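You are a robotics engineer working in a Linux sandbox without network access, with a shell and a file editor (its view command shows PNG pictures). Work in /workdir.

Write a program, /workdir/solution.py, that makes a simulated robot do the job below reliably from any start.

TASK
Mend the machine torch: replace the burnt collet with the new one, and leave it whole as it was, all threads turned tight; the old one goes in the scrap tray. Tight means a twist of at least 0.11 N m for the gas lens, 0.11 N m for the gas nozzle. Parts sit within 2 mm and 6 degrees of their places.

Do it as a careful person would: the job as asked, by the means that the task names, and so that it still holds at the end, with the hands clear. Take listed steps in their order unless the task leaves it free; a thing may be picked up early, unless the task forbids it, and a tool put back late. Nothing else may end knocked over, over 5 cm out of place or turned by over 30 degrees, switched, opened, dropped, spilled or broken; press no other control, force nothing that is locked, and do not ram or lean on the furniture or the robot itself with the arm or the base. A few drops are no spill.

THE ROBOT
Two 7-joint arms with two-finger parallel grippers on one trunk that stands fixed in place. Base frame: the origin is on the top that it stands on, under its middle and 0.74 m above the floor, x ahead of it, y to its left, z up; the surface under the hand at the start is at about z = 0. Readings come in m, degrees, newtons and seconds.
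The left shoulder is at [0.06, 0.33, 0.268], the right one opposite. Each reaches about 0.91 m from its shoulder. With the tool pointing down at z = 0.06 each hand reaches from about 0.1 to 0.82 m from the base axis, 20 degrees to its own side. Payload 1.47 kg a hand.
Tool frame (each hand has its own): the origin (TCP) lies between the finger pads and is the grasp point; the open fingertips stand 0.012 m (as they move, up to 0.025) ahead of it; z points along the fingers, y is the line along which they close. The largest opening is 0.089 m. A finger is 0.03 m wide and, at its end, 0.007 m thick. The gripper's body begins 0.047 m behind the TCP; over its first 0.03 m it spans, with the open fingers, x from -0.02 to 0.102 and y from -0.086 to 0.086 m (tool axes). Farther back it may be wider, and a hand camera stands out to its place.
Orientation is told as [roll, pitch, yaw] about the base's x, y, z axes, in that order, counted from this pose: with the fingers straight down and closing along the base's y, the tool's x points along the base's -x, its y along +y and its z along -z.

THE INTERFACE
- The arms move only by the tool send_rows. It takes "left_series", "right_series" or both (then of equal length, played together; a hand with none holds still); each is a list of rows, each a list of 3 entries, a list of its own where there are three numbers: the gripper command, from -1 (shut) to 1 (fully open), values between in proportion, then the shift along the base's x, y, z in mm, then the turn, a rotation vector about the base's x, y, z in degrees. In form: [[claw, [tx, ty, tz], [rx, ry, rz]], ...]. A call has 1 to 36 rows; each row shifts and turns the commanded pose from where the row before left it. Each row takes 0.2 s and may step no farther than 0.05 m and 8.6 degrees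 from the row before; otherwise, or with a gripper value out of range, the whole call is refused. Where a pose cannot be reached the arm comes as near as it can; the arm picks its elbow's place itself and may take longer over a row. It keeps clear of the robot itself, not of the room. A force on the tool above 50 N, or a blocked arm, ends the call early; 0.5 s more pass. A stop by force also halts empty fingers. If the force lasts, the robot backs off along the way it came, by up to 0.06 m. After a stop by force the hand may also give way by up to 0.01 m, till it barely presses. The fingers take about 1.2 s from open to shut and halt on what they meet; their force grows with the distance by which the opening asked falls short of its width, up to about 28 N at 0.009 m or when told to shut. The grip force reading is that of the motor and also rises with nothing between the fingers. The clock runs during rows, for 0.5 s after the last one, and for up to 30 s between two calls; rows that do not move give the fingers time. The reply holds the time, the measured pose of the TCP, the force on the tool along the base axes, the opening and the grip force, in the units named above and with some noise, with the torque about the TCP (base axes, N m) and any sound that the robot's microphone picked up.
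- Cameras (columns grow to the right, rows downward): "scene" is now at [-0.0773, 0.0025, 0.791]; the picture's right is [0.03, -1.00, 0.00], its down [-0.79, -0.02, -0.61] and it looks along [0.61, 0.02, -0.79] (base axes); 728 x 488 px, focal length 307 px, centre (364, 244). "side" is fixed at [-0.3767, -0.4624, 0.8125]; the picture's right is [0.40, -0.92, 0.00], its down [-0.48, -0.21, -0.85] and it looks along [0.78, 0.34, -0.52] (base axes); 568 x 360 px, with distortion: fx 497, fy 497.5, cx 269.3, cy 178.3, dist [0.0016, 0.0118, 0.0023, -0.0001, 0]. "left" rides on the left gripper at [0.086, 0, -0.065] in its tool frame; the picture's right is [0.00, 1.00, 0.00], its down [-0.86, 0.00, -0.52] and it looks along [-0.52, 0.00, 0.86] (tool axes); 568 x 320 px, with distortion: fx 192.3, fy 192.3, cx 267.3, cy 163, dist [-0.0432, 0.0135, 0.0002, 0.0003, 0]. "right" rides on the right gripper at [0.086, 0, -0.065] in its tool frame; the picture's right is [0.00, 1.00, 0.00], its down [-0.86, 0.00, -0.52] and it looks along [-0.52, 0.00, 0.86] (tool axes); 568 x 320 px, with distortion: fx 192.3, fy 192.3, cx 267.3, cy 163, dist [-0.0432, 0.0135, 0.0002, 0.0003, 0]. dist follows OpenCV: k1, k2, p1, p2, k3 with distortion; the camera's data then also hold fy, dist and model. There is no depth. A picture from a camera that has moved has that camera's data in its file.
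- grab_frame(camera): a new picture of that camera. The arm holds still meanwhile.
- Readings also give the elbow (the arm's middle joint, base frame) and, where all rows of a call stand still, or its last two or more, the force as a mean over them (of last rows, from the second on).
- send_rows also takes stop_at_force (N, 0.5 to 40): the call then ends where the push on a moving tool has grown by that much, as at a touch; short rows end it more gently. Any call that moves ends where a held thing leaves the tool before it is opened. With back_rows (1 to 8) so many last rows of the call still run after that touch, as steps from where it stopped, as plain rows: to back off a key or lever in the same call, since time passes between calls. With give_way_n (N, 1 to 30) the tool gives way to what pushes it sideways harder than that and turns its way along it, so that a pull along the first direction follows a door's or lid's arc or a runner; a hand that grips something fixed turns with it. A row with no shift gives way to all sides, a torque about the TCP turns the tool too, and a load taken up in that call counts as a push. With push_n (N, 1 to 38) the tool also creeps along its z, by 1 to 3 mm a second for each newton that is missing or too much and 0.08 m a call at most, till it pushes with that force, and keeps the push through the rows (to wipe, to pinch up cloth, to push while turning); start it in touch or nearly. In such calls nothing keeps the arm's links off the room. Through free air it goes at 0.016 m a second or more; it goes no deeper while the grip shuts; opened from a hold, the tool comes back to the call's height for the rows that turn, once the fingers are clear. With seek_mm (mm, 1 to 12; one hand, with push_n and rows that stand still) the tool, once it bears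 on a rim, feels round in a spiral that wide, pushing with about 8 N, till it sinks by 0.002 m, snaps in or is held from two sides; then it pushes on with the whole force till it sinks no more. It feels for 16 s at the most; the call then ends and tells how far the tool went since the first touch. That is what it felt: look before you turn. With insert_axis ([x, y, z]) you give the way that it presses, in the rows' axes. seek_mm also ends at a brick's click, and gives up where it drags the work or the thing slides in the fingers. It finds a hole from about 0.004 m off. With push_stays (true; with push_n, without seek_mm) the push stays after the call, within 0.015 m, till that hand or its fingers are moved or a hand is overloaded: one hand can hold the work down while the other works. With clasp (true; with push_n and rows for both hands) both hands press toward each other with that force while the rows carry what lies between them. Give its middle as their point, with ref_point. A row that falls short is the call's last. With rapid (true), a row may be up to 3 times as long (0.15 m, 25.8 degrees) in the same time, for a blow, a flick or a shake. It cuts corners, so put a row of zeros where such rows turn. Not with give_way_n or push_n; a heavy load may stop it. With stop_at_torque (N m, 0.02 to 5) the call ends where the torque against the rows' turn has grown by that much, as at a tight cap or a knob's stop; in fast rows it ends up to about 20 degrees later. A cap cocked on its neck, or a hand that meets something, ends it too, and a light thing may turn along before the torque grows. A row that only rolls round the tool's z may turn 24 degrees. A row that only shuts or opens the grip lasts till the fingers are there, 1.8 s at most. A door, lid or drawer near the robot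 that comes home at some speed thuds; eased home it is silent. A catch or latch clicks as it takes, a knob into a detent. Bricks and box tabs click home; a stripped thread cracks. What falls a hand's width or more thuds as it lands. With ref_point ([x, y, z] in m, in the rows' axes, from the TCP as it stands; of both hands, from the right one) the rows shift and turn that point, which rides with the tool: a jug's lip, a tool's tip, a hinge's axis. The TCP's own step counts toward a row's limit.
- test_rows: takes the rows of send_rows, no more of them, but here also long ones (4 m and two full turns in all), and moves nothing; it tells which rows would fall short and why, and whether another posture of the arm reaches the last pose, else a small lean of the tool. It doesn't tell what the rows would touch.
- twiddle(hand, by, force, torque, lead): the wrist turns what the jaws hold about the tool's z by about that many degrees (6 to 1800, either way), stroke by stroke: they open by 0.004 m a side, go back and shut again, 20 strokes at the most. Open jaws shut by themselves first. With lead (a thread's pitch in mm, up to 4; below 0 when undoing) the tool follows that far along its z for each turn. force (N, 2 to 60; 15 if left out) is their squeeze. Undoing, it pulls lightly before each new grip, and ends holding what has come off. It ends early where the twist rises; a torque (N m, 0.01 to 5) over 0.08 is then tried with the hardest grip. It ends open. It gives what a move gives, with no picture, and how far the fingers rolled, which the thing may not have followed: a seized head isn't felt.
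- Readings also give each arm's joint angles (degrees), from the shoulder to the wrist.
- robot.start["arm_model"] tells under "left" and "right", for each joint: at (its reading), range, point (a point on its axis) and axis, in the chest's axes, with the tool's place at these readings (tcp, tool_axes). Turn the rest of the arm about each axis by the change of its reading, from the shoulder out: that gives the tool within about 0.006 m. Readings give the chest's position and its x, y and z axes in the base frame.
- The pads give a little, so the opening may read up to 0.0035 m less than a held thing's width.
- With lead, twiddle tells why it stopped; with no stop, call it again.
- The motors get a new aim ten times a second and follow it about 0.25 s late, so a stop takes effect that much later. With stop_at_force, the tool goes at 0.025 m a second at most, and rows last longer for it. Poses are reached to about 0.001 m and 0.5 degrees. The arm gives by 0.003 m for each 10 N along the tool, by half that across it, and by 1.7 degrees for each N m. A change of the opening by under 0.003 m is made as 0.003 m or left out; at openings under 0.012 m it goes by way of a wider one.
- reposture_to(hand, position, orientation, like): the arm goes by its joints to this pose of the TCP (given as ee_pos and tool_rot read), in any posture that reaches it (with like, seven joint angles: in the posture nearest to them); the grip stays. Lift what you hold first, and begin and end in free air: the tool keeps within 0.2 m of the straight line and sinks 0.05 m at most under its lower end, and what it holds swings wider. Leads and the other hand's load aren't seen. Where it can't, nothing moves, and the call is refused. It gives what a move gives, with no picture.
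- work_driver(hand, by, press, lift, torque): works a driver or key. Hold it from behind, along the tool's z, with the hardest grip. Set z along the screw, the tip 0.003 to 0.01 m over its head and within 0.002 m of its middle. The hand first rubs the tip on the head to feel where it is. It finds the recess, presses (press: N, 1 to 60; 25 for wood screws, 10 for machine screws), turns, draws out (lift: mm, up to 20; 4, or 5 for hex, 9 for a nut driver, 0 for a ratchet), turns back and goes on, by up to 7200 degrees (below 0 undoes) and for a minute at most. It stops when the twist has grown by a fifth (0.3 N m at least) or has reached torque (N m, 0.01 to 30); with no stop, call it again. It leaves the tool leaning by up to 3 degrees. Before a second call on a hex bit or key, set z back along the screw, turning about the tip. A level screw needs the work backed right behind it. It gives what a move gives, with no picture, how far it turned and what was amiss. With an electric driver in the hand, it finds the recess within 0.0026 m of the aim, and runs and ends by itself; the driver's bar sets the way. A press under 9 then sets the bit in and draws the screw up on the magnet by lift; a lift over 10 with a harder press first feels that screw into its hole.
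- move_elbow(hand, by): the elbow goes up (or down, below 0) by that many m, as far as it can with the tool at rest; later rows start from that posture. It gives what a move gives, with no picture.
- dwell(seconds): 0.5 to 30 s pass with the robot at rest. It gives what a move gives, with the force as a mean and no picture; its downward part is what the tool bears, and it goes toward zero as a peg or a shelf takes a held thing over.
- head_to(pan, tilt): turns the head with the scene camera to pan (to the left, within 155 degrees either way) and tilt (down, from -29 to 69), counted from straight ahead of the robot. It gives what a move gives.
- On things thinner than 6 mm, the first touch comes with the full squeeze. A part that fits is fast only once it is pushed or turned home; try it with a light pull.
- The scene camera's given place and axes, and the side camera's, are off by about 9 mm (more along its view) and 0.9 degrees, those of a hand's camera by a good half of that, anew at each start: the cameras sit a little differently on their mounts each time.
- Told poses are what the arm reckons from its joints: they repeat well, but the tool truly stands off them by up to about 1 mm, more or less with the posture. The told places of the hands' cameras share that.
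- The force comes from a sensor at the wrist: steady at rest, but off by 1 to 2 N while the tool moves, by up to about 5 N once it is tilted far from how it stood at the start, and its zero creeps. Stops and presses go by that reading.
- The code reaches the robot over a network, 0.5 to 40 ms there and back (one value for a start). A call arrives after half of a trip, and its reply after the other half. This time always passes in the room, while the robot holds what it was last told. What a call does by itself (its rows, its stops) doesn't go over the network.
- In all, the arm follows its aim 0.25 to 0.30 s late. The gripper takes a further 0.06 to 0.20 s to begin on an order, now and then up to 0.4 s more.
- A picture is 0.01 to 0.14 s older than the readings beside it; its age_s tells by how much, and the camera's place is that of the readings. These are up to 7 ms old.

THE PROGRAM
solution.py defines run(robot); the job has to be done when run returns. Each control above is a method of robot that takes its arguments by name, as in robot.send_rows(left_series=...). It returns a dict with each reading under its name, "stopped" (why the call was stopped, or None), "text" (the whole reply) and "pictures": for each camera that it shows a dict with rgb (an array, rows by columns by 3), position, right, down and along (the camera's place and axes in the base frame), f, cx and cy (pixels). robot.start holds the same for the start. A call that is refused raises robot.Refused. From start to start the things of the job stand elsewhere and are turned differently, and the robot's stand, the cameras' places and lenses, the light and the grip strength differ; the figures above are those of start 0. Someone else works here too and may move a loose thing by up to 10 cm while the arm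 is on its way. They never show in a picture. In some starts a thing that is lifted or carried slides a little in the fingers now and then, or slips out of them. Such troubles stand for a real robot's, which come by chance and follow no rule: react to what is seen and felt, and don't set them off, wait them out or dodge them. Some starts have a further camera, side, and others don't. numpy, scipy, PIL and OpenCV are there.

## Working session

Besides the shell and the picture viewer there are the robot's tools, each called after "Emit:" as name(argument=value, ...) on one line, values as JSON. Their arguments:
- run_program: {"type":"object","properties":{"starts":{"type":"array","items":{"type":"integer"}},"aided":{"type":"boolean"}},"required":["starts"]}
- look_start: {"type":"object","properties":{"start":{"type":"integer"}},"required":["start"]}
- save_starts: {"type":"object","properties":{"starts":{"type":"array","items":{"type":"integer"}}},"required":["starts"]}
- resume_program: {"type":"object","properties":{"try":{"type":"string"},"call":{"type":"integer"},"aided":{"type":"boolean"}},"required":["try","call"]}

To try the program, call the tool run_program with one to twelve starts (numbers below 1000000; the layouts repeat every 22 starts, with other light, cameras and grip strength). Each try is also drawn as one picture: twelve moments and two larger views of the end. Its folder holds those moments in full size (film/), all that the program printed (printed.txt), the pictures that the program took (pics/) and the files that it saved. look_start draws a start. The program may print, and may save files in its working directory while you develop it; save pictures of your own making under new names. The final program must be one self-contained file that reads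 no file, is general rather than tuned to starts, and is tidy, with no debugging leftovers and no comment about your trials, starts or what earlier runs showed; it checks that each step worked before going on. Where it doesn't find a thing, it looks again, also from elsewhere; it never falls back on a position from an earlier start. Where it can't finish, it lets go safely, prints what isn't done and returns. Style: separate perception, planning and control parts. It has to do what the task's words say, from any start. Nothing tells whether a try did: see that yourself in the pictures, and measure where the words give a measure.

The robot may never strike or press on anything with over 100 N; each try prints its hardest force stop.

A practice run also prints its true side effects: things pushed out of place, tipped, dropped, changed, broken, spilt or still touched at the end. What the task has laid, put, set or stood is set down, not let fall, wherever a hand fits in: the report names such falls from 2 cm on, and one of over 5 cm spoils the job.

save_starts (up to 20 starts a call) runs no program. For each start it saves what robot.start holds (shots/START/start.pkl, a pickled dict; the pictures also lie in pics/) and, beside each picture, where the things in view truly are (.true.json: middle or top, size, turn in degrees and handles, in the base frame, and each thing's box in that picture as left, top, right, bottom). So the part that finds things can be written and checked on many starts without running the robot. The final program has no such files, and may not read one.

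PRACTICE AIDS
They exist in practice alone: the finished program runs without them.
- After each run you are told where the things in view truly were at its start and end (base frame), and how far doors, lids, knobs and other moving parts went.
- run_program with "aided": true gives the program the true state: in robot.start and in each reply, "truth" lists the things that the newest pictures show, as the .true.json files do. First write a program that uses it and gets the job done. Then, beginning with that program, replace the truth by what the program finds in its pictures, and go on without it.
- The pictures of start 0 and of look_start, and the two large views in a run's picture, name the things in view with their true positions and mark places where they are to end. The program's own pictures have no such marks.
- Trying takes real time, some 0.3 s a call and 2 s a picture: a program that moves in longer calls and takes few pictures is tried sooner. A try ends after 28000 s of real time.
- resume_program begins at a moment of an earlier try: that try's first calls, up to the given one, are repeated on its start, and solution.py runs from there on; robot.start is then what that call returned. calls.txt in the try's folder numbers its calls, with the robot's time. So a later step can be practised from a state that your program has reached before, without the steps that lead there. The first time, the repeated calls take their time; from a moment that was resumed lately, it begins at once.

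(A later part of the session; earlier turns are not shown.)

```bash
cd /workdir && cp -r src dev/src_v5 && wc -l src/* && cat dev/build.sh && cat src/a_head* src/b_shapes* src/c_things*
```

```text
   33 src/a_head.py
   98 src/b_shapes.py
  225 src/c_things.py
  162 src/d_view.py
  169 src/e_fit.py
  147 src/f1_find.py
   98 src/f2_fallen.py
  145 src/f3_eyes.py
  324 src/g_plan.py
  140 src/h_arm.py
  393 src/i_job.py
 1934 total
#!/bin/bash
cd /workdir; cat src/*.py "$@" > solution.py; python3 -c "import ast;ast.parse(open('solution.py').read())"
"""Replace the burnt collet of a machine torch.

The torch is taken apart from the top (wire guide, gas nozzle, gas lens, electrode,
collet) and built up again in the order of its leaflet. The file has five parts:
the shapes of things, perception, planning, control, and the job itself.
Lengths are in metres and angles in degrees.
"""
from dataclasses import dataclass, field, replace
from functools import cached_property

import cv2
import numpy as np
from scipy.optimize import least_squares
from scipy.spatial import ConvexHull
from scipy.spatial.transform import Rotation


class Trouble(Exception):
    """A step has failed, and trying it again has not helped."""


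class Setback(Exception):
    """A step has failed, but may work from its beginning again."""


class Slip(Setback):
    """A part has left the fingers at this place."""

    def __init__(self, part, place):
        super().__init__(f"the {part.name} has left the fingers")
        self.place = place


# ----------------------------------------------------------------------------
# Shapes
# ----------------------------------------------------------------------------

UP = np.array([0.0, 0.0, 1.0])


def turn(axis, degrees):
    """The rotation matrix of a turn about the x, y or z axis."""
    c, s = np.cos(np.radians(degrees)), np.sin(np.radians(degrees))
    i, j = {"x": (1, 2), "y": (2, 0), "z": (0, 1)}[axis]
    matrix = np.eye(3)
    matrix[i, i], matrix[i, j], matrix[j, i], matrix[j, j] = c, -s, s, c
    return matrix


def wrap(degrees):
    return (degrees + 180.0) % 360.0 - 180.0


def heading(vector):
    return float(np.degrees(np.arctan2(vector[1], vector[0])))


def apart(a, b):
    """The level distance between two points."""
    return float(np.hypot(a[0] - b[0], a[1] - b[1]))


class Pose:
    """A place and three axes. Calling it carries points out of its frame."""

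    def __init__(self, place=(0.0, 0.0, 0.0), axes=None):
        self.place = np.array(place, float)
        self.axes = np.eye(3) if axes is None else np.array(axes, float)

    @classmethod
    def level(cls, x, y, z=0.0, yaw=0.0):
        return cls((x, y, z), turn("z", yaw))

    def __call__(self, points):
        return np.asarray(points, float) @ self.axes.T + self.place

    def __mul__(self, other):
        return Pose(self(other.place), self.axes @ other.axes)

    def inverse(self):
        return Pose(-self.place @ self.axes, self.axes.T)

    def shifted(self, shift):
        return Pose(self.place + shift, self.axes)

    def raised(self, height):
        return self.shifted(height * UP)

    @property
    def yaw(self):
        return heading(self.axes[:, 0])


def angle(a, b):
    return float(np.degrees(np.arctan2(np.linalg.norm(np.cross(a, b)), np.dot(a, b))))


def swung(a, b):
    """The rotation matrix of the least turn that takes direction a to b."""
    hinge = np.cross(a, b)
    return Rotation.from_rotvec(angle(a, b) * hinge / (np.linalg.norm(hinge) + 1e-18), degrees=True).as_matrix()


def upright(pose):
    return pose.axes[2, 2] > 0.9


def block(xs, ys, zs):
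    """The corners of a box. Every shape is a list of such convex pieces."""
    return np.array([(x, y, z) for x in xs for y in ys for z in zs], float)


def lathed(*profile, sides=32):
    """A convex piece of revolution about z, from its (radius, height) pairs."""
    angles = np.arange(sides) * 2 * np.pi / sides
    ring = np.column_stack([np.cos(angles), np.sin(angles)])
    return np.vstack([np.column_stack([r * ring, np.full(sides, z)]) for r, z in profile])


def rod(start, end, radius):
    """A round bar between two points of the x-z plane."""
    (x0, z0), (x1, z1) = start, end
    length = np.hypot(x1 - x0, z1 - z0)
    lean = np.degrees(np.arctan2(x1 - x0, z1 - z0))
    return Pose((x0, 0, z0), turn("y", lean))(lathed((radius, 0), (radius, length), sides=12))


def placed(shape, pose):
    return [pose(piece) for piece in shape]


def disc(radius, x, z):
    return lathed((radius, z), sides=16) + (x, 0, 0)


@dataclass(frozen=True, eq=False)
class Thing:
    """A thing in its own frame: the origin in the middle of its foot, z up."""
    name: str
    painted: dict           # its pieces by their colour, the main colour first
    plain: tuple = ()       # pieces whose colour tells nothing
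    marks: dict = field(default_factory=dict)   # flat patches on its top, by their colour
    symmetry: float = 360   # the turn after which it looks the same; 0 if it is round

    @property
    def colour(self):
        return next(iter(self.painted))

    @cached_property
    def shape(self):
        return [piece for pieces in self.painted.values() for piece in pieces] + list(self.plain)

    @cached_property
    def areas(self):
        """The mean silhouette of each piece of the main colour."""
        return np.array([ConvexHull(piece).area / 4 for piece in self.painted[self.colour]])

    @cached_property
    def middle(self):
        middles = [(piece.min(0) + piece.max(0)) / 2 for piece in self.painted[self.colour]]
        return np.average(middles, axis=0, weights=self.areas)

    @cached_property
    def height(self):
        return float(np.vstack(self.shape)[:, 2].max())

    @cached_property
    def faces(self):
        return [np.unique(ConvexHull(piece).equations.round(6), axis=0) for piece in self.shape]

    @cached_property
    def skin(self):
        """For each colour: points strewn evenly over its surface, and their outward normals."""
        hulls = {colour: [ConvexHull(piece) for piece in pieces] for colour, pieces in self.painted.items()}
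        sizes = {colour: np.sqrt(sum(hull.area for hull in hulls[colour])) for colour in hulls}
        skin = {}
        for colour, size in sizes.items():
            corners = np.vstack([hull.points[hull.simplices] for hull in hulls[colour]])
            sides = corners[:, 1:] - corners[:, :1]
            ends = np.cumsum(np.linalg.norm(np.cross(sides[:, 0], sides[:, 1]), axis=1))
            count = int(400 * size / sum(sizes.values()))   # so a small colour counts for more than its area
            faces = np.searchsorted(ends, (np.arange(count) + 0.5) * ends[-1] / count)
            shares = np.outer(np.arange(count), (0.7549, 0.5698)) % 1
            shares = np.where(shares.sum(1, keepdims=True) > 1, 1 - shares, shares)
            points = corners[faces, 0] + (shares[..., None] * sides[faces]).sum(1)
            normals = np.vstack([hull.equations[:, :3] for hull in hulls[colour]])[faces]
            for point, normal, gap in zip(points, normals, self.distance(points + 0.0002 * normals)):
                marks = [mark for mark, discs in self.marks.items() for flat in discs
                         if np.linalg.norm(point - flat.mean(0)) < np.ptp(flat[:, 0]) / 2]
                if gap > 0:
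                    skin.setdefault(marks[0] if marks else colour, []).append((point, normal))
        return {colour: np.swapaxes(pairs, 0, 1) for colour, pairs in skin.items()}

    def distance(self, points):
        """How far each point of its own frame lies outside it, never overstated."""
        return np.min([(points @ faces[:, :3].T + faces[:, 3]).max(1) for faces in self.faces], axis=0)


@dataclass(frozen=True, eq=False)
class Part(Thing):
    """A thing that belongs on the torch."""
    symmetry: float = 0
    seat: tuple = ()        # its origin in the torch's frame
    pinch: float = 0.0      # the fingertips' height over its foot in an upright grasp
    holds: tuple = ()       # how far from its foot it may be taken when it has fallen
    taper: float = 0.0      # how much narrower than its widest it may be there
    entry: float = 0.0      # how far over its seat it is free to move sideways
    thread: float = 0.0     # the length of its thread
    sides: tuple = (turn("y", 90),)     # how it is turned when it lies

    @property
    def attitudes(self):
        """Every way in which it may rest."""
        return np.eye(3), turn("y", 180), *self.sides

    def ends(self, direction):
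        """Where fingers that shut along this direction of its own frame meet it."""
        reach = np.vstack(self.painted[self.colour]) @ direction
        return np.array([reach.min(), reach.max()])

    def span(self, direction):
        return float(np.ptp(self.ends(direction)))

    def top(self, pose):
        return float(pose(np.vstack(self.shape))[:, 2].max())

    def bottom(self, pose):
        return float(pose(np.vstack(self.shape))[:, 2].min())

    def unspun(self, pose):
        """The same pose, with a round part spun about its axis till its y is level."""
        axis = pose.axes[:, 2]
        return pose if self.symmetry else Pose(pose.place, turn("z", heading(axis)) @ turn("y", angle(axis, UP)))

    def at_rest(self, spot, axes):
        """Its pose when it is turned like this and rests on a spot of level ground."""
        pose = Pose(axes=axes)
        return pose.shifted(np.subtract(spot, (*pose(self.middle)[:2], self.bottom(pose))))

    def levelled(self, pose, sides):
        """How it is turned once it has tipped from this pose onto the nearest of these sides."""
        axes = self.unspun(pose).axes
        return swung(max((axes @ side[2] for side in sides), key=lambda vector: vector[2]), UP) @ axes


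THREAD_PITCH = 0.0015
COLLET = [lathed((0.0031, 0), (0.0043, 0.0012), (0.0043, 0.021)), lathed((0.0064, 0.021), (0.0064, 0.031))]
GUIDE = Part("wire guide",
             {"navy": [block((-0.012, 0.012), (-0.018, 0.018), (0, 0.026)),
                       block((-0.0044, 0.0059), (-0.005, 0.005), (0.026, 0.056))],
              "brass": [rod((-0.005, 0.0527), (-0.0235, 0.061), 0.003)]},
             (rod((0.013, 0.0445), (0.006, 0.0477), 0.003), rod((-0.0235, 0.061), (-0.0385, 0.068), 0.002)),
             symmetry=360, seat=(0.047, 0, 0.085), pinch=0.010, holds=(0.014, 0.022, 0.006), entry=0.017,
             sides=(turn("y", 90), turn("y", -69), turn("x", 90), turn("x", -90)))
NOZZLE = Part("gas nozzle", {"pink": [lathed((0.018, 0), (0.018, 0.0374), (0.0105, 0.054))]},
              marks={"dark": [disc(0.007, 0, 0.054)]},
              seat=(0, 0, 0.091), pinch=0.011, holds=(0.022, 0.033, 0.008), entry=0.062, thread=0.0045)
LENS = Part("gas lens", {"brass": [lathed((0.011, 0), (0.011, 0.026))]}, (lathed((0.0095, 0.025), (0.0095, 0.026)),),
            {"grey": [disc(0.0095, 0, 0.026)]},
            seat=(0, 0, 0.099), pinch=0.006, holds=(0.013, 0.022, 0.004), entry=0.054, thread=0.0045)
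ELECTRODE = Part("electrode", {"dim": [lathed((0.001, 0), (0.002, 0.0013), (0.002, 0.033), sides=12),
                                       lathed((0.002, 0.033), (0.002, 0.060), (0.0003, 0.067), sides=12)]},
                 seat=(0, 0, 0.085), pinch=0.040, holds=(0.049, 0.057, 0.035, 0.020, 0.008), entry=0.032)
BAND = (0, 0, 0.003)    # the middle of the violet band at the electrode's foot
BARE_ELECTRODE = Thing("bare electrode", {"violet": [lathed((0.0017, 0.001), (0.002, 0.005), sides=12)],
                                          "wiry": [lathed((0.0015, 0.005), (0.0015, 0.062), sides=12)]})
OLD_COLLET = Part("burnt collet", {"dark": COLLET},
                  seat=(0, 0, 0.086), pinch=0.0225, holds=(0.026, 0.005), taper=0.0042, entry=0.020,
                  sides=(turn("y", 84),))
NEW_COLLET = replace(OLD_COLLET, name="new collet", painted={"copper": COLLET})

# The torch without its loose parts, on its plate; x points to the wire guide's bracket.
TORCH = Thing("torch",
              {"blue": [np.vstack([block((-0.060, 0.070), (-0.045, 0.045), (0, 0.0104)),
                                   block((-0.0584, 0.0684), (-0.0434, 0.0434), (0.012,))])],
               "brass": [lathed((0.014, 0.091), (0.014, 0.098)), lathed((0.008, 0.098), (0.008, 0.106))]},
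              (lathed((0.028, 0.012), (0.028, 0.036)), lathed((0.019, 0.036), (0.019, 0.091)),
               block((0.015, 0.060), (-0.013, 0.013), (0.068, 0.078)),
               block((0.034, 0.060), (-0.019, 0.019), (0.078, 0.085))))
HOLDER = Thing("spares holder", {"cream": [block((-0.075, 0.075), (-0.025, 0.025), (0, 0.030))]},
               marks={"dim": [disc(0.003, 0.05, 0.030), disc(0.005, 0, 0.030), disc(0.005, -0.05, 0.030)]},
               symmetry=180)
TRAY = Thing("scrap tray",
             {"red": [block((-0.060, 0.060), (-0.045, 0.045), (0, 0.004)),
                      *(block((0.056 * side, 0.060 * side), (-0.045, 0.045), (0, 0.025)) for side in (-1, 1)),
                      *(block((-0.060, 0.060), (0.041 * side, 0.045 * side), (0, 0.025)) for side in (-1, 1))]},
             symmetry=180)
SLOTTED_BLOCK = Thing("slotted block", {"red": [block((-0.028, 0.028), (-0.020, 0.020), (0, 0.027))]}, symmetry=180)
LEAFLET = Thing("leaflet",
                {"paper": [np.vstack([block((-0.21, 0.21), (-0.096, -0.093), (0,)),
                                      block((-0.21, 0.21), (0.042, 0.046), (0.265,))]),
                           block((-0.21, 0.21), (-0.093, 0.096), (0, 0.003))]})
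BENCH = Thing("bench", {"grey": [block((-2, 2), (-2, 2), (-1, 0))]})
HEAD_POST = Thing("head post", {"dark": [lathed((0.065, 0), (0.065, 0.02), sides=12),
                                         lathed((0.035, 0), (0.035, 0.8), sides=12)]})
ARM_FOOT = Thing("arm's foot", {"white": [lathed((0.07, 0), (0.07, 0.2), sides=12)]})
HOLE_DEPTH = 0.024
GROUNDS = {None: 0.0, TRAY: 0.004, TORCH: 0.012, HOLDER: 0.030}     # the height at which each bears a loose part


def torch_with(parts):
    """The torch with these parts (part: pose in its frame) on it, as one thing."""
    painted, plain = {colour: list(pieces) for colour, pieces in TORCH.painted.items()}, list(TORCH.plain)
    for part, pose in parts.items():
        plain += placed(part.plain, pose)
        for colour, pieces in part.painted.items():
            (painted.setdefault(colour, []) if colour in HUES else plain).extend(placed(pieces, pose))
    return Thing("torch", painted, tuple(plain))


class World(dict):
    """The pose of each thing that is not in a hand."""

    def without(self, *things):
        return {thing: pose for thing, pose in self.items() if thing not in things}

    def seat(self, part):
        return self[TORCH] * Pose(part.seat)

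    def small_hole(self):
        """The electrode's pose in the holder."""
        return self[HOLDER] * Pose((0.05, 0, HOLDER.height - HOLE_DEPTH))

    def sockets(self, part):
        """The poses in which the torch or the holder may hold this part."""
        return [self.seat(part), *([self.seat(part).raised(part.thread)] if part.thread else []),
                *([self.small_hole()] if part is ELECTRODE else [])]

    def bearer(self, place):
        """The thing that this place lies in or over; None for the bare bench."""
        for thing in (TORCH, HOLDER, TRAY):
            if thing in self and np.all(np.abs(self[thing].inverse()(place) - thing.shape[0].mean(0))[:2]
                                        < np.ptp(thing.shape[0], axis=0)[:2] / 2):
                return thing
        return None

    def socket(self, pose):
        """The thing that holds a part with this pose on a seat or in a hole; None if the part is loose."""
        bearer, height = self.bearer(pose.place), pose.place[2]
        held = (bearer is TORCH and height > 0.05) or (bearer is HOLDER and height < 0.02)
        return bearer if held and upright(pose) else None

    def riders(self, thing):
        return [part for part, pose in self.items() if isinstance(part, Part) and self.bearer(pose.place) is thing]

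    def fitted(self):
        """The parts that sit on the torch, with their poses in its frame."""
        return {part: self[TORCH].inverse() * self[part] for part in self.riders(TORCH) if self.socket(self[part])}

    def move(self, thing, pose):
        """Notes a thing's new pose; the parts that it bears go with it."""
        for part in self.riders(thing):
            self[part] = pose * self[thing].inverse() * self[part]
        self[thing] = pose
```

```bash
cd /workdir && cat src/d_view* src/e_fit*
```

```text
# ----------------------------------------------------------------------------
# Perception
# ----------------------------------------------------------------------------

# For each colour: its hue, the tolerance of the hue, and the least and most saturation.
HUES = {"pink": (346, 14, 0.17, 0.55), "red": (2, 10, 0.4, 2), "copper": (22, 10, 0.3, 2),
        "brass": (42, 11, 0.3, 2), "blue": (216, 22, 0.3, 0.7), "navy": (218, 22, 0.58, 2),
        "violet": (235, 14, 0.25, 2)}


def balanced(rgb):
    """The picture scaled so that the grey bench, which fills most of it, is (1, 1, 1)."""
    image = np.asarray(rgb, np.float32)
    pixels = image[::3, ::3].reshape(-1, 3) + 1.0
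    pixels = pixels[pixels.mean(1) > 0.5 * np.median(pixels.mean(1))]
    tint = pixels / pixels.mean(1, keepdims=True)
    grey = np.abs(tint - 1).max(1) < 0.2
    if np.count_nonzero(grey) > 100:
        pixels = pixels[grey & (tint[:, 2] >= np.median(tint[grey, 2]))]
    return image / np.median(pixels, axis=0)


def colour_score(image, colour):
    """For each pixel of a balanced picture, a number that is over 0 where it has this colour."""
    smooth = cv2.GaussianBlur(image, (0, 0), 0.6)
    hue, saturation, value = cv2.split(cv2.cvtColor(smooth, cv2.COLOR_RGB2HSV))
    chroma = saturation * value
    if colour == "cream":
        red, green, blue = cv2.split(cv2.GaussianBlur(image, (0, 0), 0.9) + 0.02)
        tint = (np.minimum(red, green) - blue) / green + 0.07 * np.clip(value - 1.1, 0, 0.6)  # highlights pale
        return np.minimum.reduce([(tint - 0.045) / 0.03, (0.25 - saturation) / 0.1, (value - 0.5) / 0.2])
    if colour == "paper":  # cream, with whatever is printed on it
        score = colour_score(image, "cream")
        sheets = cv2.morphologyEx((score > 0).astype(np.uint8), cv2.MORPH_OPEN, np.ones((2, 2), np.uint8))
        borders, _ = cv2.findContours(sheets, cv2.RETR_EXTERNAL, cv2.CHAIN_APPROX_SIMPLE)
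        return np.maximum(score, cv2.erode(cv2.drawContours(sheets, borders, -1, 1, cv2.FILLED), None) - 0.5)
    if colour == "grey":
        return (0.2 - saturation) / 0.15
    if colour == "dark":
        return np.minimum((0.55 - value) / 0.2, (0.26 - chroma) / 0.08)
    if colour == "dim":  # narrow, and darker than what is round it
        red, _, blue = cv2.split(smooth)
        around = cv2.morphologyEx(red, cv2.MORPH_CLOSE, np.ones((13, 13), np.uint8))
        return np.minimum((0.8 - red / (around + 0.01)) / 0.2, (0.2 - red + blue) / 0.08)
    if colour == "wiry":  # narrow, and darker than what is round it or glinting
        red = smooth[..., 0]
        around = cv2.medianBlur(np.clip(100 * red, 0, 255).astype(np.uint8), 11) / np.float32(100)
        return (cv2.GaussianBlur(np.abs(red - around), (0, 0), 0.8) / (around + 0.2) - 0.05) / 0.08
    middle, tolerance, least, most = HUES[colour]
    score = np.minimum.reduce([(tolerance - np.abs(wrap(hue - middle))) / 5, (chroma - 0.09) / 0.06,
                               (saturation - least) / 0.15, (most - saturation) / 0.15])
    if colour == "brass":   # it is dark green where it mirrors the blue plate
        green = np.minimum.reduce([(55 - np.abs(hue - 100)) / 10, (chroma - 0.035) / 0.02,
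                                   (saturation - 0.14) / 0.06, (0.7 - value) / 0.2])
        return np.maximum(score, green)
    return score


class View:
    """A picture with its camera. `mount` is the camera's shift and turn from where it is told."""

    def __init__(self, picture, mount=None, own=()):
        self.image = balanced(picture["rgb"])
        axes = np.column_stack([picture["right"], picture["down"], picture["along"]])
        self.told = Pose(picture["position"], Rotation.from_matrix(axes).as_matrix())
        self.focal = np.array([picture["f"], picture.get("fy", picture["f"])])
        self.centre = np.array([picture["cx"], picture["cy"]])
        self.distortion = np.array(picture.get("dist", np.zeros(5)), float)
        self.own = list(own)
        self.masks = {}
        self.remount(np.zeros(6) if mount is None else mount)

    def remount(self, mount):
        self.camera = self.told * Pose(mount[:3], Rotation.from_rotvec(mount[3:]).as_matrix())

    def depth(self, points):
        return (np.asarray(points) - self.camera.place) @ self.camera.axes[:, 2]

    def project(self, points):
        local = (np.atleast_2d(points) - self.camera.place) @ self.camera.axes
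        flat = np.clip(local[:, :2] / np.maximum(local[:, 2:], 1e-3), -3, 3)
        x, y = flat.T
        k1, k2, p1, p2, k3 = self.distortion
        r2 = x * x + y * y
        swell = 1 + r2 * (k1 + r2 * (k2 + r2 * k3))
        bent = np.column_stack([x * swell + 2 * p1 * x * y + p2 * (r2 + 2 * x * x),
                                y * swell + 2 * p2 * x * y + p1 * (r2 + 2 * y * y)])
        return bent * self.focal + self.centre

    def rays(self, pixels):
        bent = (np.reshape(pixels, (-1, 1, 2)) - self.centre) / self.focal
        flat = cv2.undistortPoints(bent, np.eye(3), self.distortion).reshape(-1, 2)
        return np.column_stack([flat, np.ones(len(flat))]) @ self.camera.axes.T

    def lift(self, pixels, height):
        """Where the rays of these pixels meet the level plane at this height."""
        rays = self.rays(pixels)
        reach = (height - self.camera.place[2]) / np.minimum(rays[:, 2:], -1e-3)
        return self.camera.place + rays * reach

    def covers(self, pixels, margin=0):
        rows, columns = self.image.shape[:2]
        return np.all((pixels >= margin) & (pixels <= np.array([columns, rows]) - 1 - margin), axis=-1)

    def mask(self, colour):
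        """How much each pixel, from 0 to 1, is of this colour."""
        if colour not in self.masks:
            self.masks[colour] = np.clip(colour_score(self.image, colour) + 0.5, 0, 1).astype(np.float32)
        return self.masks[colour]

    def blobs(self, colour):
        """The middle and the area of each patch of this colour."""
        _, _, sizes, middles = cv2.connectedComponentsWithStats((self.mask(colour) > 0.5).astype(np.uint8))
        return [(middle, area) for middle, area in zip(middles[1:], sizes[1:, cv2.CC_STAT_AREA]) if area > 3]

    def stencil(self, pieces, window):
        """The part of each pixel that these pieces cover, within (left, top, right, bottom)."""
        left, top, right, bottom = window
        if not pieces:
            return np.zeros((bottom - top, right - left), np.float32)
        fine = 3 if (right - left) * (bottom - top) < 10000 else 1
        sheet = np.zeros(((bottom - top) * fine, (right - left) * fine), np.uint8)
        for piece in pieces:
            piece = piece[self.depth(piece) > 0.01]
            if len(piece) > 2:
                pixels = (self.project(piece) - (left, top) + 0.5) * fine - 0.5
                corners = np.round(np.clip(pixels, -2e4, 2e4) * 16).astype(np.int32)
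                cv2.fillConvexPoly(sheet, cv2.convexHull(corners), 255, shift=4)
        return cv2.resize(sheet, (right - left, bottom - top), interpolation=cv2.INTER_AREA) / np.float32(255)

    def window(self, pieces, margin, whole=False):
        """The rectangle round these pieces, `whole` or cut to the picture; None if they are out of it."""
        points = np.vstack(pieces)
        if self.depth(points).min() < 0.01:
            return None
        pixels, size = self.project(points), np.array(self.image.shape[1::-1])
        low, high = np.floor(pixels.min(0) - margin).astype(int), np.ceil(pixels.max(0) + margin).astype(int)
        if np.any(np.minimum(high, size) - np.maximum(low, 0) < 3):
            return None
        border = size // 4 if whole else 0
        return (*np.maximum(low, -border), *np.minimum(high, size + border))

    def showing(self, thing, pose, window):
        """The thing's pieces, placed, if any of it may fall in this window."""
        pieces = placed(thing.shape, pose)
        pixels = self.project(np.vstack(pieces))
        return pieces if np.all(pixels.max(0) > window[:2]) and np.all(pixels.min(0) < window[2:]) else []


def sample(image, pixels, blend=cv2.INTER_CUBIC):
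    """The image's values at a two-dimensional array of pixel positions."""
    pixels = pixels.astype(np.float32)
    return cv2.remap(image, pixels[..., 0], pixels[..., 1], blend, borderMode=cv2.BORDER_REPLICATE)


def crop(image, window):
    """This rectangle of the image, with zeros where it reaches beyond it."""
    left, top, right, bottom = window
    shift = np.float32([[1, 0, -left], [0, 1, -top]])
    return cv2.warpAffine(image, shift, (int(right - left), int(bottom - top)), flags=cv2.INTER_NEAREST)


def pieces_of(things):
    return [piece for thing, pose in things.items() for piece in placed(thing.shape, pose)]


def patches_of(thing):
    """Its (colour, pieces) pairs, with the flat marks last."""
    return [*thing.painted.items(), *thing.marks.items()]


def hiding(view, piece, others):
    """Those of the other pieces that may hide some of this one from the camera, which is above them all."""
    away = (piece.mean(0) - view.camera.place) * (1, 1, 0)
    low, far = piece[:, 2].min() + 0.0005, (piece @ away).max()
    return [other for other in others if other[:, 2].max() > low and (other @ away).min() < far]


def unlike(thing, pieces, pose):
    """The thing's pieces other than these, placed."""
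    return placed([piece for piece in thing.shape if not any(piece is own for own in pieces)], pose)


def likeness(view, thing, pose, others, slack=0.0):
    """How well the thing's colours fill its silhouette and end there, within `slack` of this pose.

    Returns the likeness from 0 to 1, the weight that it deserves, and where the thing fits best.
    """
    middle = pose(thing.middle)
    depth = view.depth(middle)
    reach = int(np.ceil(slack * view.focal[0] / max(depth, 0.05)))
    frame = view.window(placed(thing.shape, pose), 4, whole=True)
    if frame is None or not view.covers(view.project(middle)[0], -reach - 10):
        return 0.0, 0.0, pose
    wide = np.add(frame, (-reach, -reach, reach, reach))
    inside = crop(np.ones(view.image.shape[:2], np.float32), wide)
    neighbours = [piece for other in others.items() for piece in view.showing(*other, wide)]
    scores, weights = [], []
    for colour, pieces in patches_of(thing):
        alike = [piece for other, at in others.items() for piece in placed(other.painted.get(colour, ()), at)]
        free = inside * (1 - view.stencil(view.own + alike, wide))
        covers = neighbours + unlike(thing, pieces, pose)
        whole = [(piece, view.stencil([piece], frame)) for piece in placed(pieces, pose)]
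        drawn = np.max([cut * (1 - view.stencil(hiding(view, piece, covers), frame)) for piece, cut in whole], axis=0)
        around, seen = cv2.dilate(drawn, np.ones((7, 7), np.uint8)), crop(view.mask(colour), wide) * free
        shared, due, found = (cv2.matchTemplate(a, b, cv2.TM_CCORR)
                              for a, b in ((seen, drawn), (free, drawn), (seen, around)))
        scores.append(shared / (due + found - shared + 1.0))
        weights.append(np.sqrt(np.clip(due, 0, 400)) * (1.0 if not weights else 0.5))
        if len(weights) == 1:
            shown = due / (np.max([cut for _, cut in whole], axis=0).sum() + 1e-6)
    total = np.sum(weights, axis=0) + 1e-6
    score = np.sum(np.multiply(scores, weights), axis=0) / total
    offsets = np.hypot(*(np.indices(score.shape) - reach)) / max(reach, 1)
    row, column = np.unravel_index(np.argmax(score * np.minimum(2 * shown, 1) - 0.05 * offsets), score.shape)
    best = view.lift(view.project(middle) + (column - reach, row - reach), middle[2])[0]
    weight = weights[0][row, column] / 20 * np.clip(2 * shown[row, column] - 0.4, 0, 1)
    return float(score[row, column]), float(weight), pose.shifted(best - middle)


def within(pixels, hull, margin):
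    """Which pixels lie in this convex polygon, grown by the margin."""
    edges = np.roll(hull, -1, 0) - hull
    normals = np.column_stack([edges[:, 1], -edges[:, 0]])
    normals /= np.linalg.norm(normals, axis=1, keepdims=True) + 1e-9
    return np.all(pixels @ normals.T - (hull * normals).sum(1) < margin, axis=1)


def hull_of(view, piece):
    pixels = view.project(piece)
    order = cv2.convexHull(pixels.astype(np.float32), returnPoints=False)[:, 0]
    return order, pixels[order]


def outline(view, shape, pose, others):
    """Points on the shape's visible outline, in its own frame, and their normals in the picture."""
    pieces = placed(shape, pose)
    if view.window(pieces, 0) is None:
        return np.zeros((0, 3)), np.zeros((0, 2))
    hulls = [hull_of(view, piece) for piece in pieces]
    points, normals = [], []
    for piece, there, (order, hull) in zip(shape, pieces, hulls):
        edges = np.roll(hull, -1, 0) - hull
        lengths = np.linalg.norm(edges, axis=1) + 1e-9
        ends = np.cumsum(lengths)
        stations = np.arange(0.5, ends[-1], max(1.0, ends[-1] / 160))
        k = np.searchsorted(ends, stations)
        share = (1 - (ends[k] - stations) / lengths[k])[:, None]
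        spots = piece[order[k]] * (1 - share) + piece[np.roll(order, -1)[k]] * share
        facing = np.column_stack([edges[k, 1], -edges[k, 0]]) / lengths[k, None]
        pixels = view.project(pose(spots))
        shown = view.covers(pixels, 4)
        for _, other in hulls:
            if other is not hull:
                shown &= ~within(pixels + 0.7 * facing, other, 0.0)
        for cover in hiding(view, there, others) + view.own:
            if view.window([cover], 2) is not None:
                shown &= ~within(pixels + facing, hull_of(view, cover)[1], 1.0)
        points.append(spots[shown])
        normals.append(facing[shown])
    return np.vstack(points), np.vstack(normals)


def edge_offsets(view, colour, pixels, normals, reach):
    """How far along each normal the colour's edge lies, and whether there is one."""
    steps = np.arange(-reach - 2.0, reach + 2.01, 0.25)
    lines = pixels[:, None] + steps[:, None] * normals[:, None]
    strength = sample(view.mask(colour), lines)
    if reach > 2:
        profile, least = strength, 0.3
    else:
        colours = sample(view.image, lines)
        contrast = colours[:, np.abs(steps + 2) < 1].mean(1) - colours[:, np.abs(steps - 2) < 1].mean(1)
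        contrast /= np.linalg.norm(contrast, axis=1, keepdims=True) + 1e-6
        profile, least = (colours * contrast[:, None]).sum(2), 0.08
    fall = profile[:, :-6] - profile[:, 6:]
    middles = steps[3:-3]
    best = np.argmax(fall * (np.abs(middles) <= reach) * (1 - 0.4 * (middles / reach) ** 2), axis=1)
    best = np.clip(best, 1, len(middles) - 2)
    rows = np.arange(len(best))
    before, peak, after = fall[rows, best - 1], fall[rows, best], fall[rows, best + 1]
    nudge = np.clip(0.5 * (before - after) / np.minimum(before - 2 * peak + after, -1e-6), -1, 1)
    inside = strength[rows, np.maximum(best - 4, 0)]
    return middles[best] + 0.25 * nudge, (peak > least) & (inside > 0.3)


def fit_outline(views, thing, pose_from, spread, others, reaches, mount_from=None):
    """The unknowns that lay a thing's outline on the edges in the views, and the share of it that found one.

    `pose_from` makes the thing's pose from the unknowns, and `mount_from` the cameras' mount;
    `spread` is how far each unknown may stray from zero.
    """
    spread, patches, neighbours = np.array(spread, float), patches_of(thing), pieces_of(others)
    state = np.zeros(len(spread) + len(patches))  # the unknowns, then how much blur swells each patch

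    def settle(state):
        unknowns = spread * state[:len(spread)]
        for view in views if mount_from else ():
            view.remount(mount_from(unknowns))
        return unknowns, pose_from(unknowns)

    def misses(state, matches):
        pose = settle(state)[1]
        return np.concatenate([((view.project(pose(points)) - edges) * normals).sum(1) + 0.5 * state[len(spread) + k]
                               for view, k, points, normals, edges in matches])

    share = 0.0
    for reach in reaches:
        pose, matches, total = settle(state)[1], [], 0
        for k, (colour, shape) in enumerate(patches):
            covers = neighbours + unlike(thing, shape, pose)
            for view in views:
                points, normals = outline(view, shape, pose, covers)
                if len(points):
                    pixels = view.project(pose(points))
                    offsets, found = edge_offsets(view, colour, pixels, normals, reach)
                    edges = pixels + offsets[:, None] * normals
                    matches.append((view, k, points[found], normals[found], edges[found]))
                    total += len(points)
        if sum(len(match[2]) for match in matches) < 10:
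            return settle(state)[0], 0.0

        def cost(state):
            gaps = misses(state, matches) / (0.2 * reach)
            return np.concatenate([np.sign(gaps) * np.sqrt(np.log1p(gaps ** 2)), state])

        state = least_squares(cost, state, method="lm", max_nfev=12 * (len(state) + 1)).x
        share = np.count_nonzero(np.abs(misses(state, matches)) < 0.7) / total
    return settle(state)[0], share
```

```bash
cd /workdir && cat src/f1_find*
```

```text
def finger_pieces(tool, opening):
    """The fingers and their links, as the hand's own camera sees them."""
    tip = 0.0255 - 0.013 * (opening / 0.0887) ** 2

    def slab(side, half, near, far, *backs):
        return block((-half, half), side * (opening / 2 + np.array([near, far])), tip - np.array(backs))

    return [tool(piece) for side in (-1, 1) for piece in (
        slab(side, 0.0125, 0, 0.007, 0, 0.02), slab(side, 0.0145, 0, 0.0125, 0.019, 0.045),
        np.vstack([slab(side, 0.015, 0.002, 0.014, 0.04), slab(side, 0.02, 0.002, 0.034, 0.075)]))]


def agreement(views, thing, pose, others, slack):
    """The likeness over all the views that show the thing, and the pose that they agree on."""
    scores, weights, poses = zip(*(likeness(view, thing, pose, others, slack) for view in views))
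    say = np.multiply(weights, np.power(scores, 4)) / np.square([view.depth(pose.place) for view in views]) + 1e-9
    place = np.average([found.place for found in poses], axis=0, weights=say)
    return float(np.dot(scores, weights) / (np.sum(weights) + 0.02)), Pose(place, pose.axes)


def find(views, thing, others, near, radius, plausible=None, least=0.55):
    """Where on the bench the thing stands within the radius; None if it isn't seen."""
    rests = [Pose.level(0, 0, 0, yaw) for yaw in range(0, int(thing.symmetry) or 1, 10)]
    size, guesses, settled = np.sqrt(thing.areas.sum()), [], []
    for view in views:
        for pixel, area in view.blobs(thing.colour):
            spot = view.lift(pixel, thing.middle[2])[0]
            due = (size * view.focal[0] / max(view.depth(spot), 0.03)) ** 2
            if apart(spot, near) > radius or not 0.2 < area / due < 4:
                continue
            if any(apart(spot, other) < 0.3 * size for other in settled):
                continue
            for slack in (0.3 * size, 0.1 * size):
                poses = filter(plausible, (rest.shifted((spot - rest(thing.middle)) * (1, 1, 0)) for rest in rests))
                score, _, pose = max((likeness(view, thing, pose, others, slack) for pose in poses),
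                                     key=lambda result: result[0] * min(3 * result[1], 1), default=(0, 0, None))
                if score < least - 0.15:
                    break
                spot = pose(thing.middle)
            else:
                guesses.append(pose)
                settled += [spot] if score > 0.75 else []
    results = [agreement(views, thing, pose, others, 0.008) for pose in guesses]
    score, pose = max(results, key=lambda result: result[0], default=(0.0, None))
    return pose if score > least else None


NEAR, FAR = (3, 1.5, 1.5), (7, 4, 2, 1.5)      # how many pixels away edges are looked for, round by round


def measure(views, thing, pose, frame, spread, others, reaches=NEAR):
    """A thing's pose fitted to its outline, and the share of that found.

    `spread` is how far the given pose may be off: three shifts and three turns along the axes of `frame`.
    """
    spread = np.array(spread, float)

    def pose_from(unknowns):
        change = np.zeros(6)
        change[spread > 0] = unknowns
        nudge = Pose(change[:3], Rotation.from_rotvec(change[3:], degrees=True).as_matrix())
        return frame * nudge * frame.inverse() * pose

    unknowns, share = fit_outline(views, thing, pose_from, spread[spread > 0], others, reaches)
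    return pose_from(unknowns), share


def locate(views, thing, pose, others):
    """The best of several fits of a thing that rests on its ground near this pose, and its share."""
    spread = (0.005, 0.005, 0, 0, 0, 4.0 if thing.symmetry or not upright(pose) else 0)
    return max((measure(views, thing, start, Pose(start(thing.middle)), spread, others, reaches)
                for start in (pose, agreement(views, thing, pose, others, 0.015)[1]) for reaches in (NEAR, FAR)),
               key=lambda fit: fit[1])


def calibrate(views, thing, pose, others):
    """A hand camera's mount and a thing's pose, from views all round it; also the share of its outline found."""
    def pose_from(unknowns):
        return Pose.level(*pose.place[:2] + unknowns[6:8], 0, pose.yaw + unknowns[8])

    spread = [0.006] * 3 + [0.012] * 3 + [0.01, 0.01, 4.0]
    unknowns, share = fit_outline(views, thing, pose_from, spread, others, (7, 5, *NEAR), lambda values: values[:6])
    return unknowns[:6], pose_from(unknowns), share


def sighting_mount(view, seen, true):
    """The camera's turn that makes a point which it puts at `seen` lie in the direction of `true`."""
    a, b = view.told.inverse()([seen, true])
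    return np.concatenate([np.zeros(3), np.cross(a, b) / np.linalg.norm(a) / np.linalg.norm(b)])


def band_ray(view, expected):
    """The direction in which the held electrode's violet band is seen near this place; None if it isn't."""
    column, row = view.project(expected)[0].astype(int)
    window = (column - 12, row - 24, column + 13, row + 25)
    red, green, blue = cv2.split(cv2.GaussianBlur(crop(view.image, window), (0, 0), 1.0))
    violet = np.maximum(blue - green - 2 * np.maximum(green - red, 0), 0)   # nought on the blue plate
    violet = cv2.morphologyEx(violet, cv2.MORPH_TOPHAT, np.ones((1, 15), np.uint8))
    rows, columns = np.indices(violet.shape)
    nearness = np.exp(-((rows - 24) / 24) ** 2 - ((columns - 12) / 6) ** 2)
    peak = np.unravel_index(np.argmax(violet * nearness), violet.shape)
    if violet[peak] * nearness[peak] < 0.04:
        return None
    weights = np.maximum(violet - 0.4 * violet[peak], 0) * (np.hypot(rows - peak[0], columns - peak[1]) < 5)
    return view.rays(np.add(window[:2], [np.average(index, weights=weights) for index in (columns, rows)]))[0]


def onto_ray(view, ray, frame, spread):
    """The likeliest shift, along the frame's axes and with this spread on each, that puts its origin on the ray."""
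    start, way = frame.inverse()(view.camera.place) / spread, ray @ frame.axes / spread
    return spread * (start - way * (start @ way) / (way @ way))


def electrode_in_hand(view, pose, tool, pressed):
    """The held electrode's pose, by its band. When it is pressed, it tips about the fingertips."""
    frame = Pose.level(*pose(BAND), tool.yaw)
    ray = band_ray(view, frame.place)
    if ray is None:
        return pose
    shift, slide = (onto_ray(view, ray, frame, np.array(spread)) for spread in ((4, 3, 1), (1, 8, 12)))
    if pressed:
        pivot = pose((0, 0, pose.inverse()(tool((0, 0, FINGER_REACH)))[2]))
        return Pose(pivot, swung(frame.place - pivot, frame(shift) - pivot)) * pose.shifted(-pivot)
    return pose.shifted(frame.axes @ (slide if abs(shift[0]) > 0.0018 and slide[2] < 0 else shift))


def part_in_hand(view, part, pose, tool, pressed, others):
    """The pose of any other held part, by its outline."""
    frame = Pose.level(*pose((0, 0, part.pinch)), tool.yaw)
    ahead, _, above = (view.camera.place - pose(part.middle)) @ frame.axes
    slope = ahead / max(above, 0.01)    # the shift that looks like a unit of slide

    def fit(start, shift=0.0, slide=0.0, lean=0.0):
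        fitted, share = measure([view], part, start, frame, (shift, 0.0007, slide, 0, lean, 0), others, (4, 2, 1.5))
        return (fitted, share) if share > 0.35 else (pose, 0.0)

    slid, share = pose, 0.0
    if slope > 0.35:
        slid, share = max((fit(pose.raised(-slide), slide=0.005) for slide in (0, 0.005, 0.010, 0.015)),
                          key=lambda result: result[1] + 4 * (result[0].place[2] - pose.place[2]))
    shift, lean = slope * (pose.place[2] - slid.place[2]), 0.0 if part.thread else 3.0
    shifted, rival = fit(pose.shifted(shift * frame.axes[:, 0]), shift=0.001, lean=lean * pressed)
    if slope < 2 and (shift < 0.0012 or rival > share + 0.15):
        return shifted
    return fit(slid, slide=0.002, lean=lean)[0] if lean else slid
```

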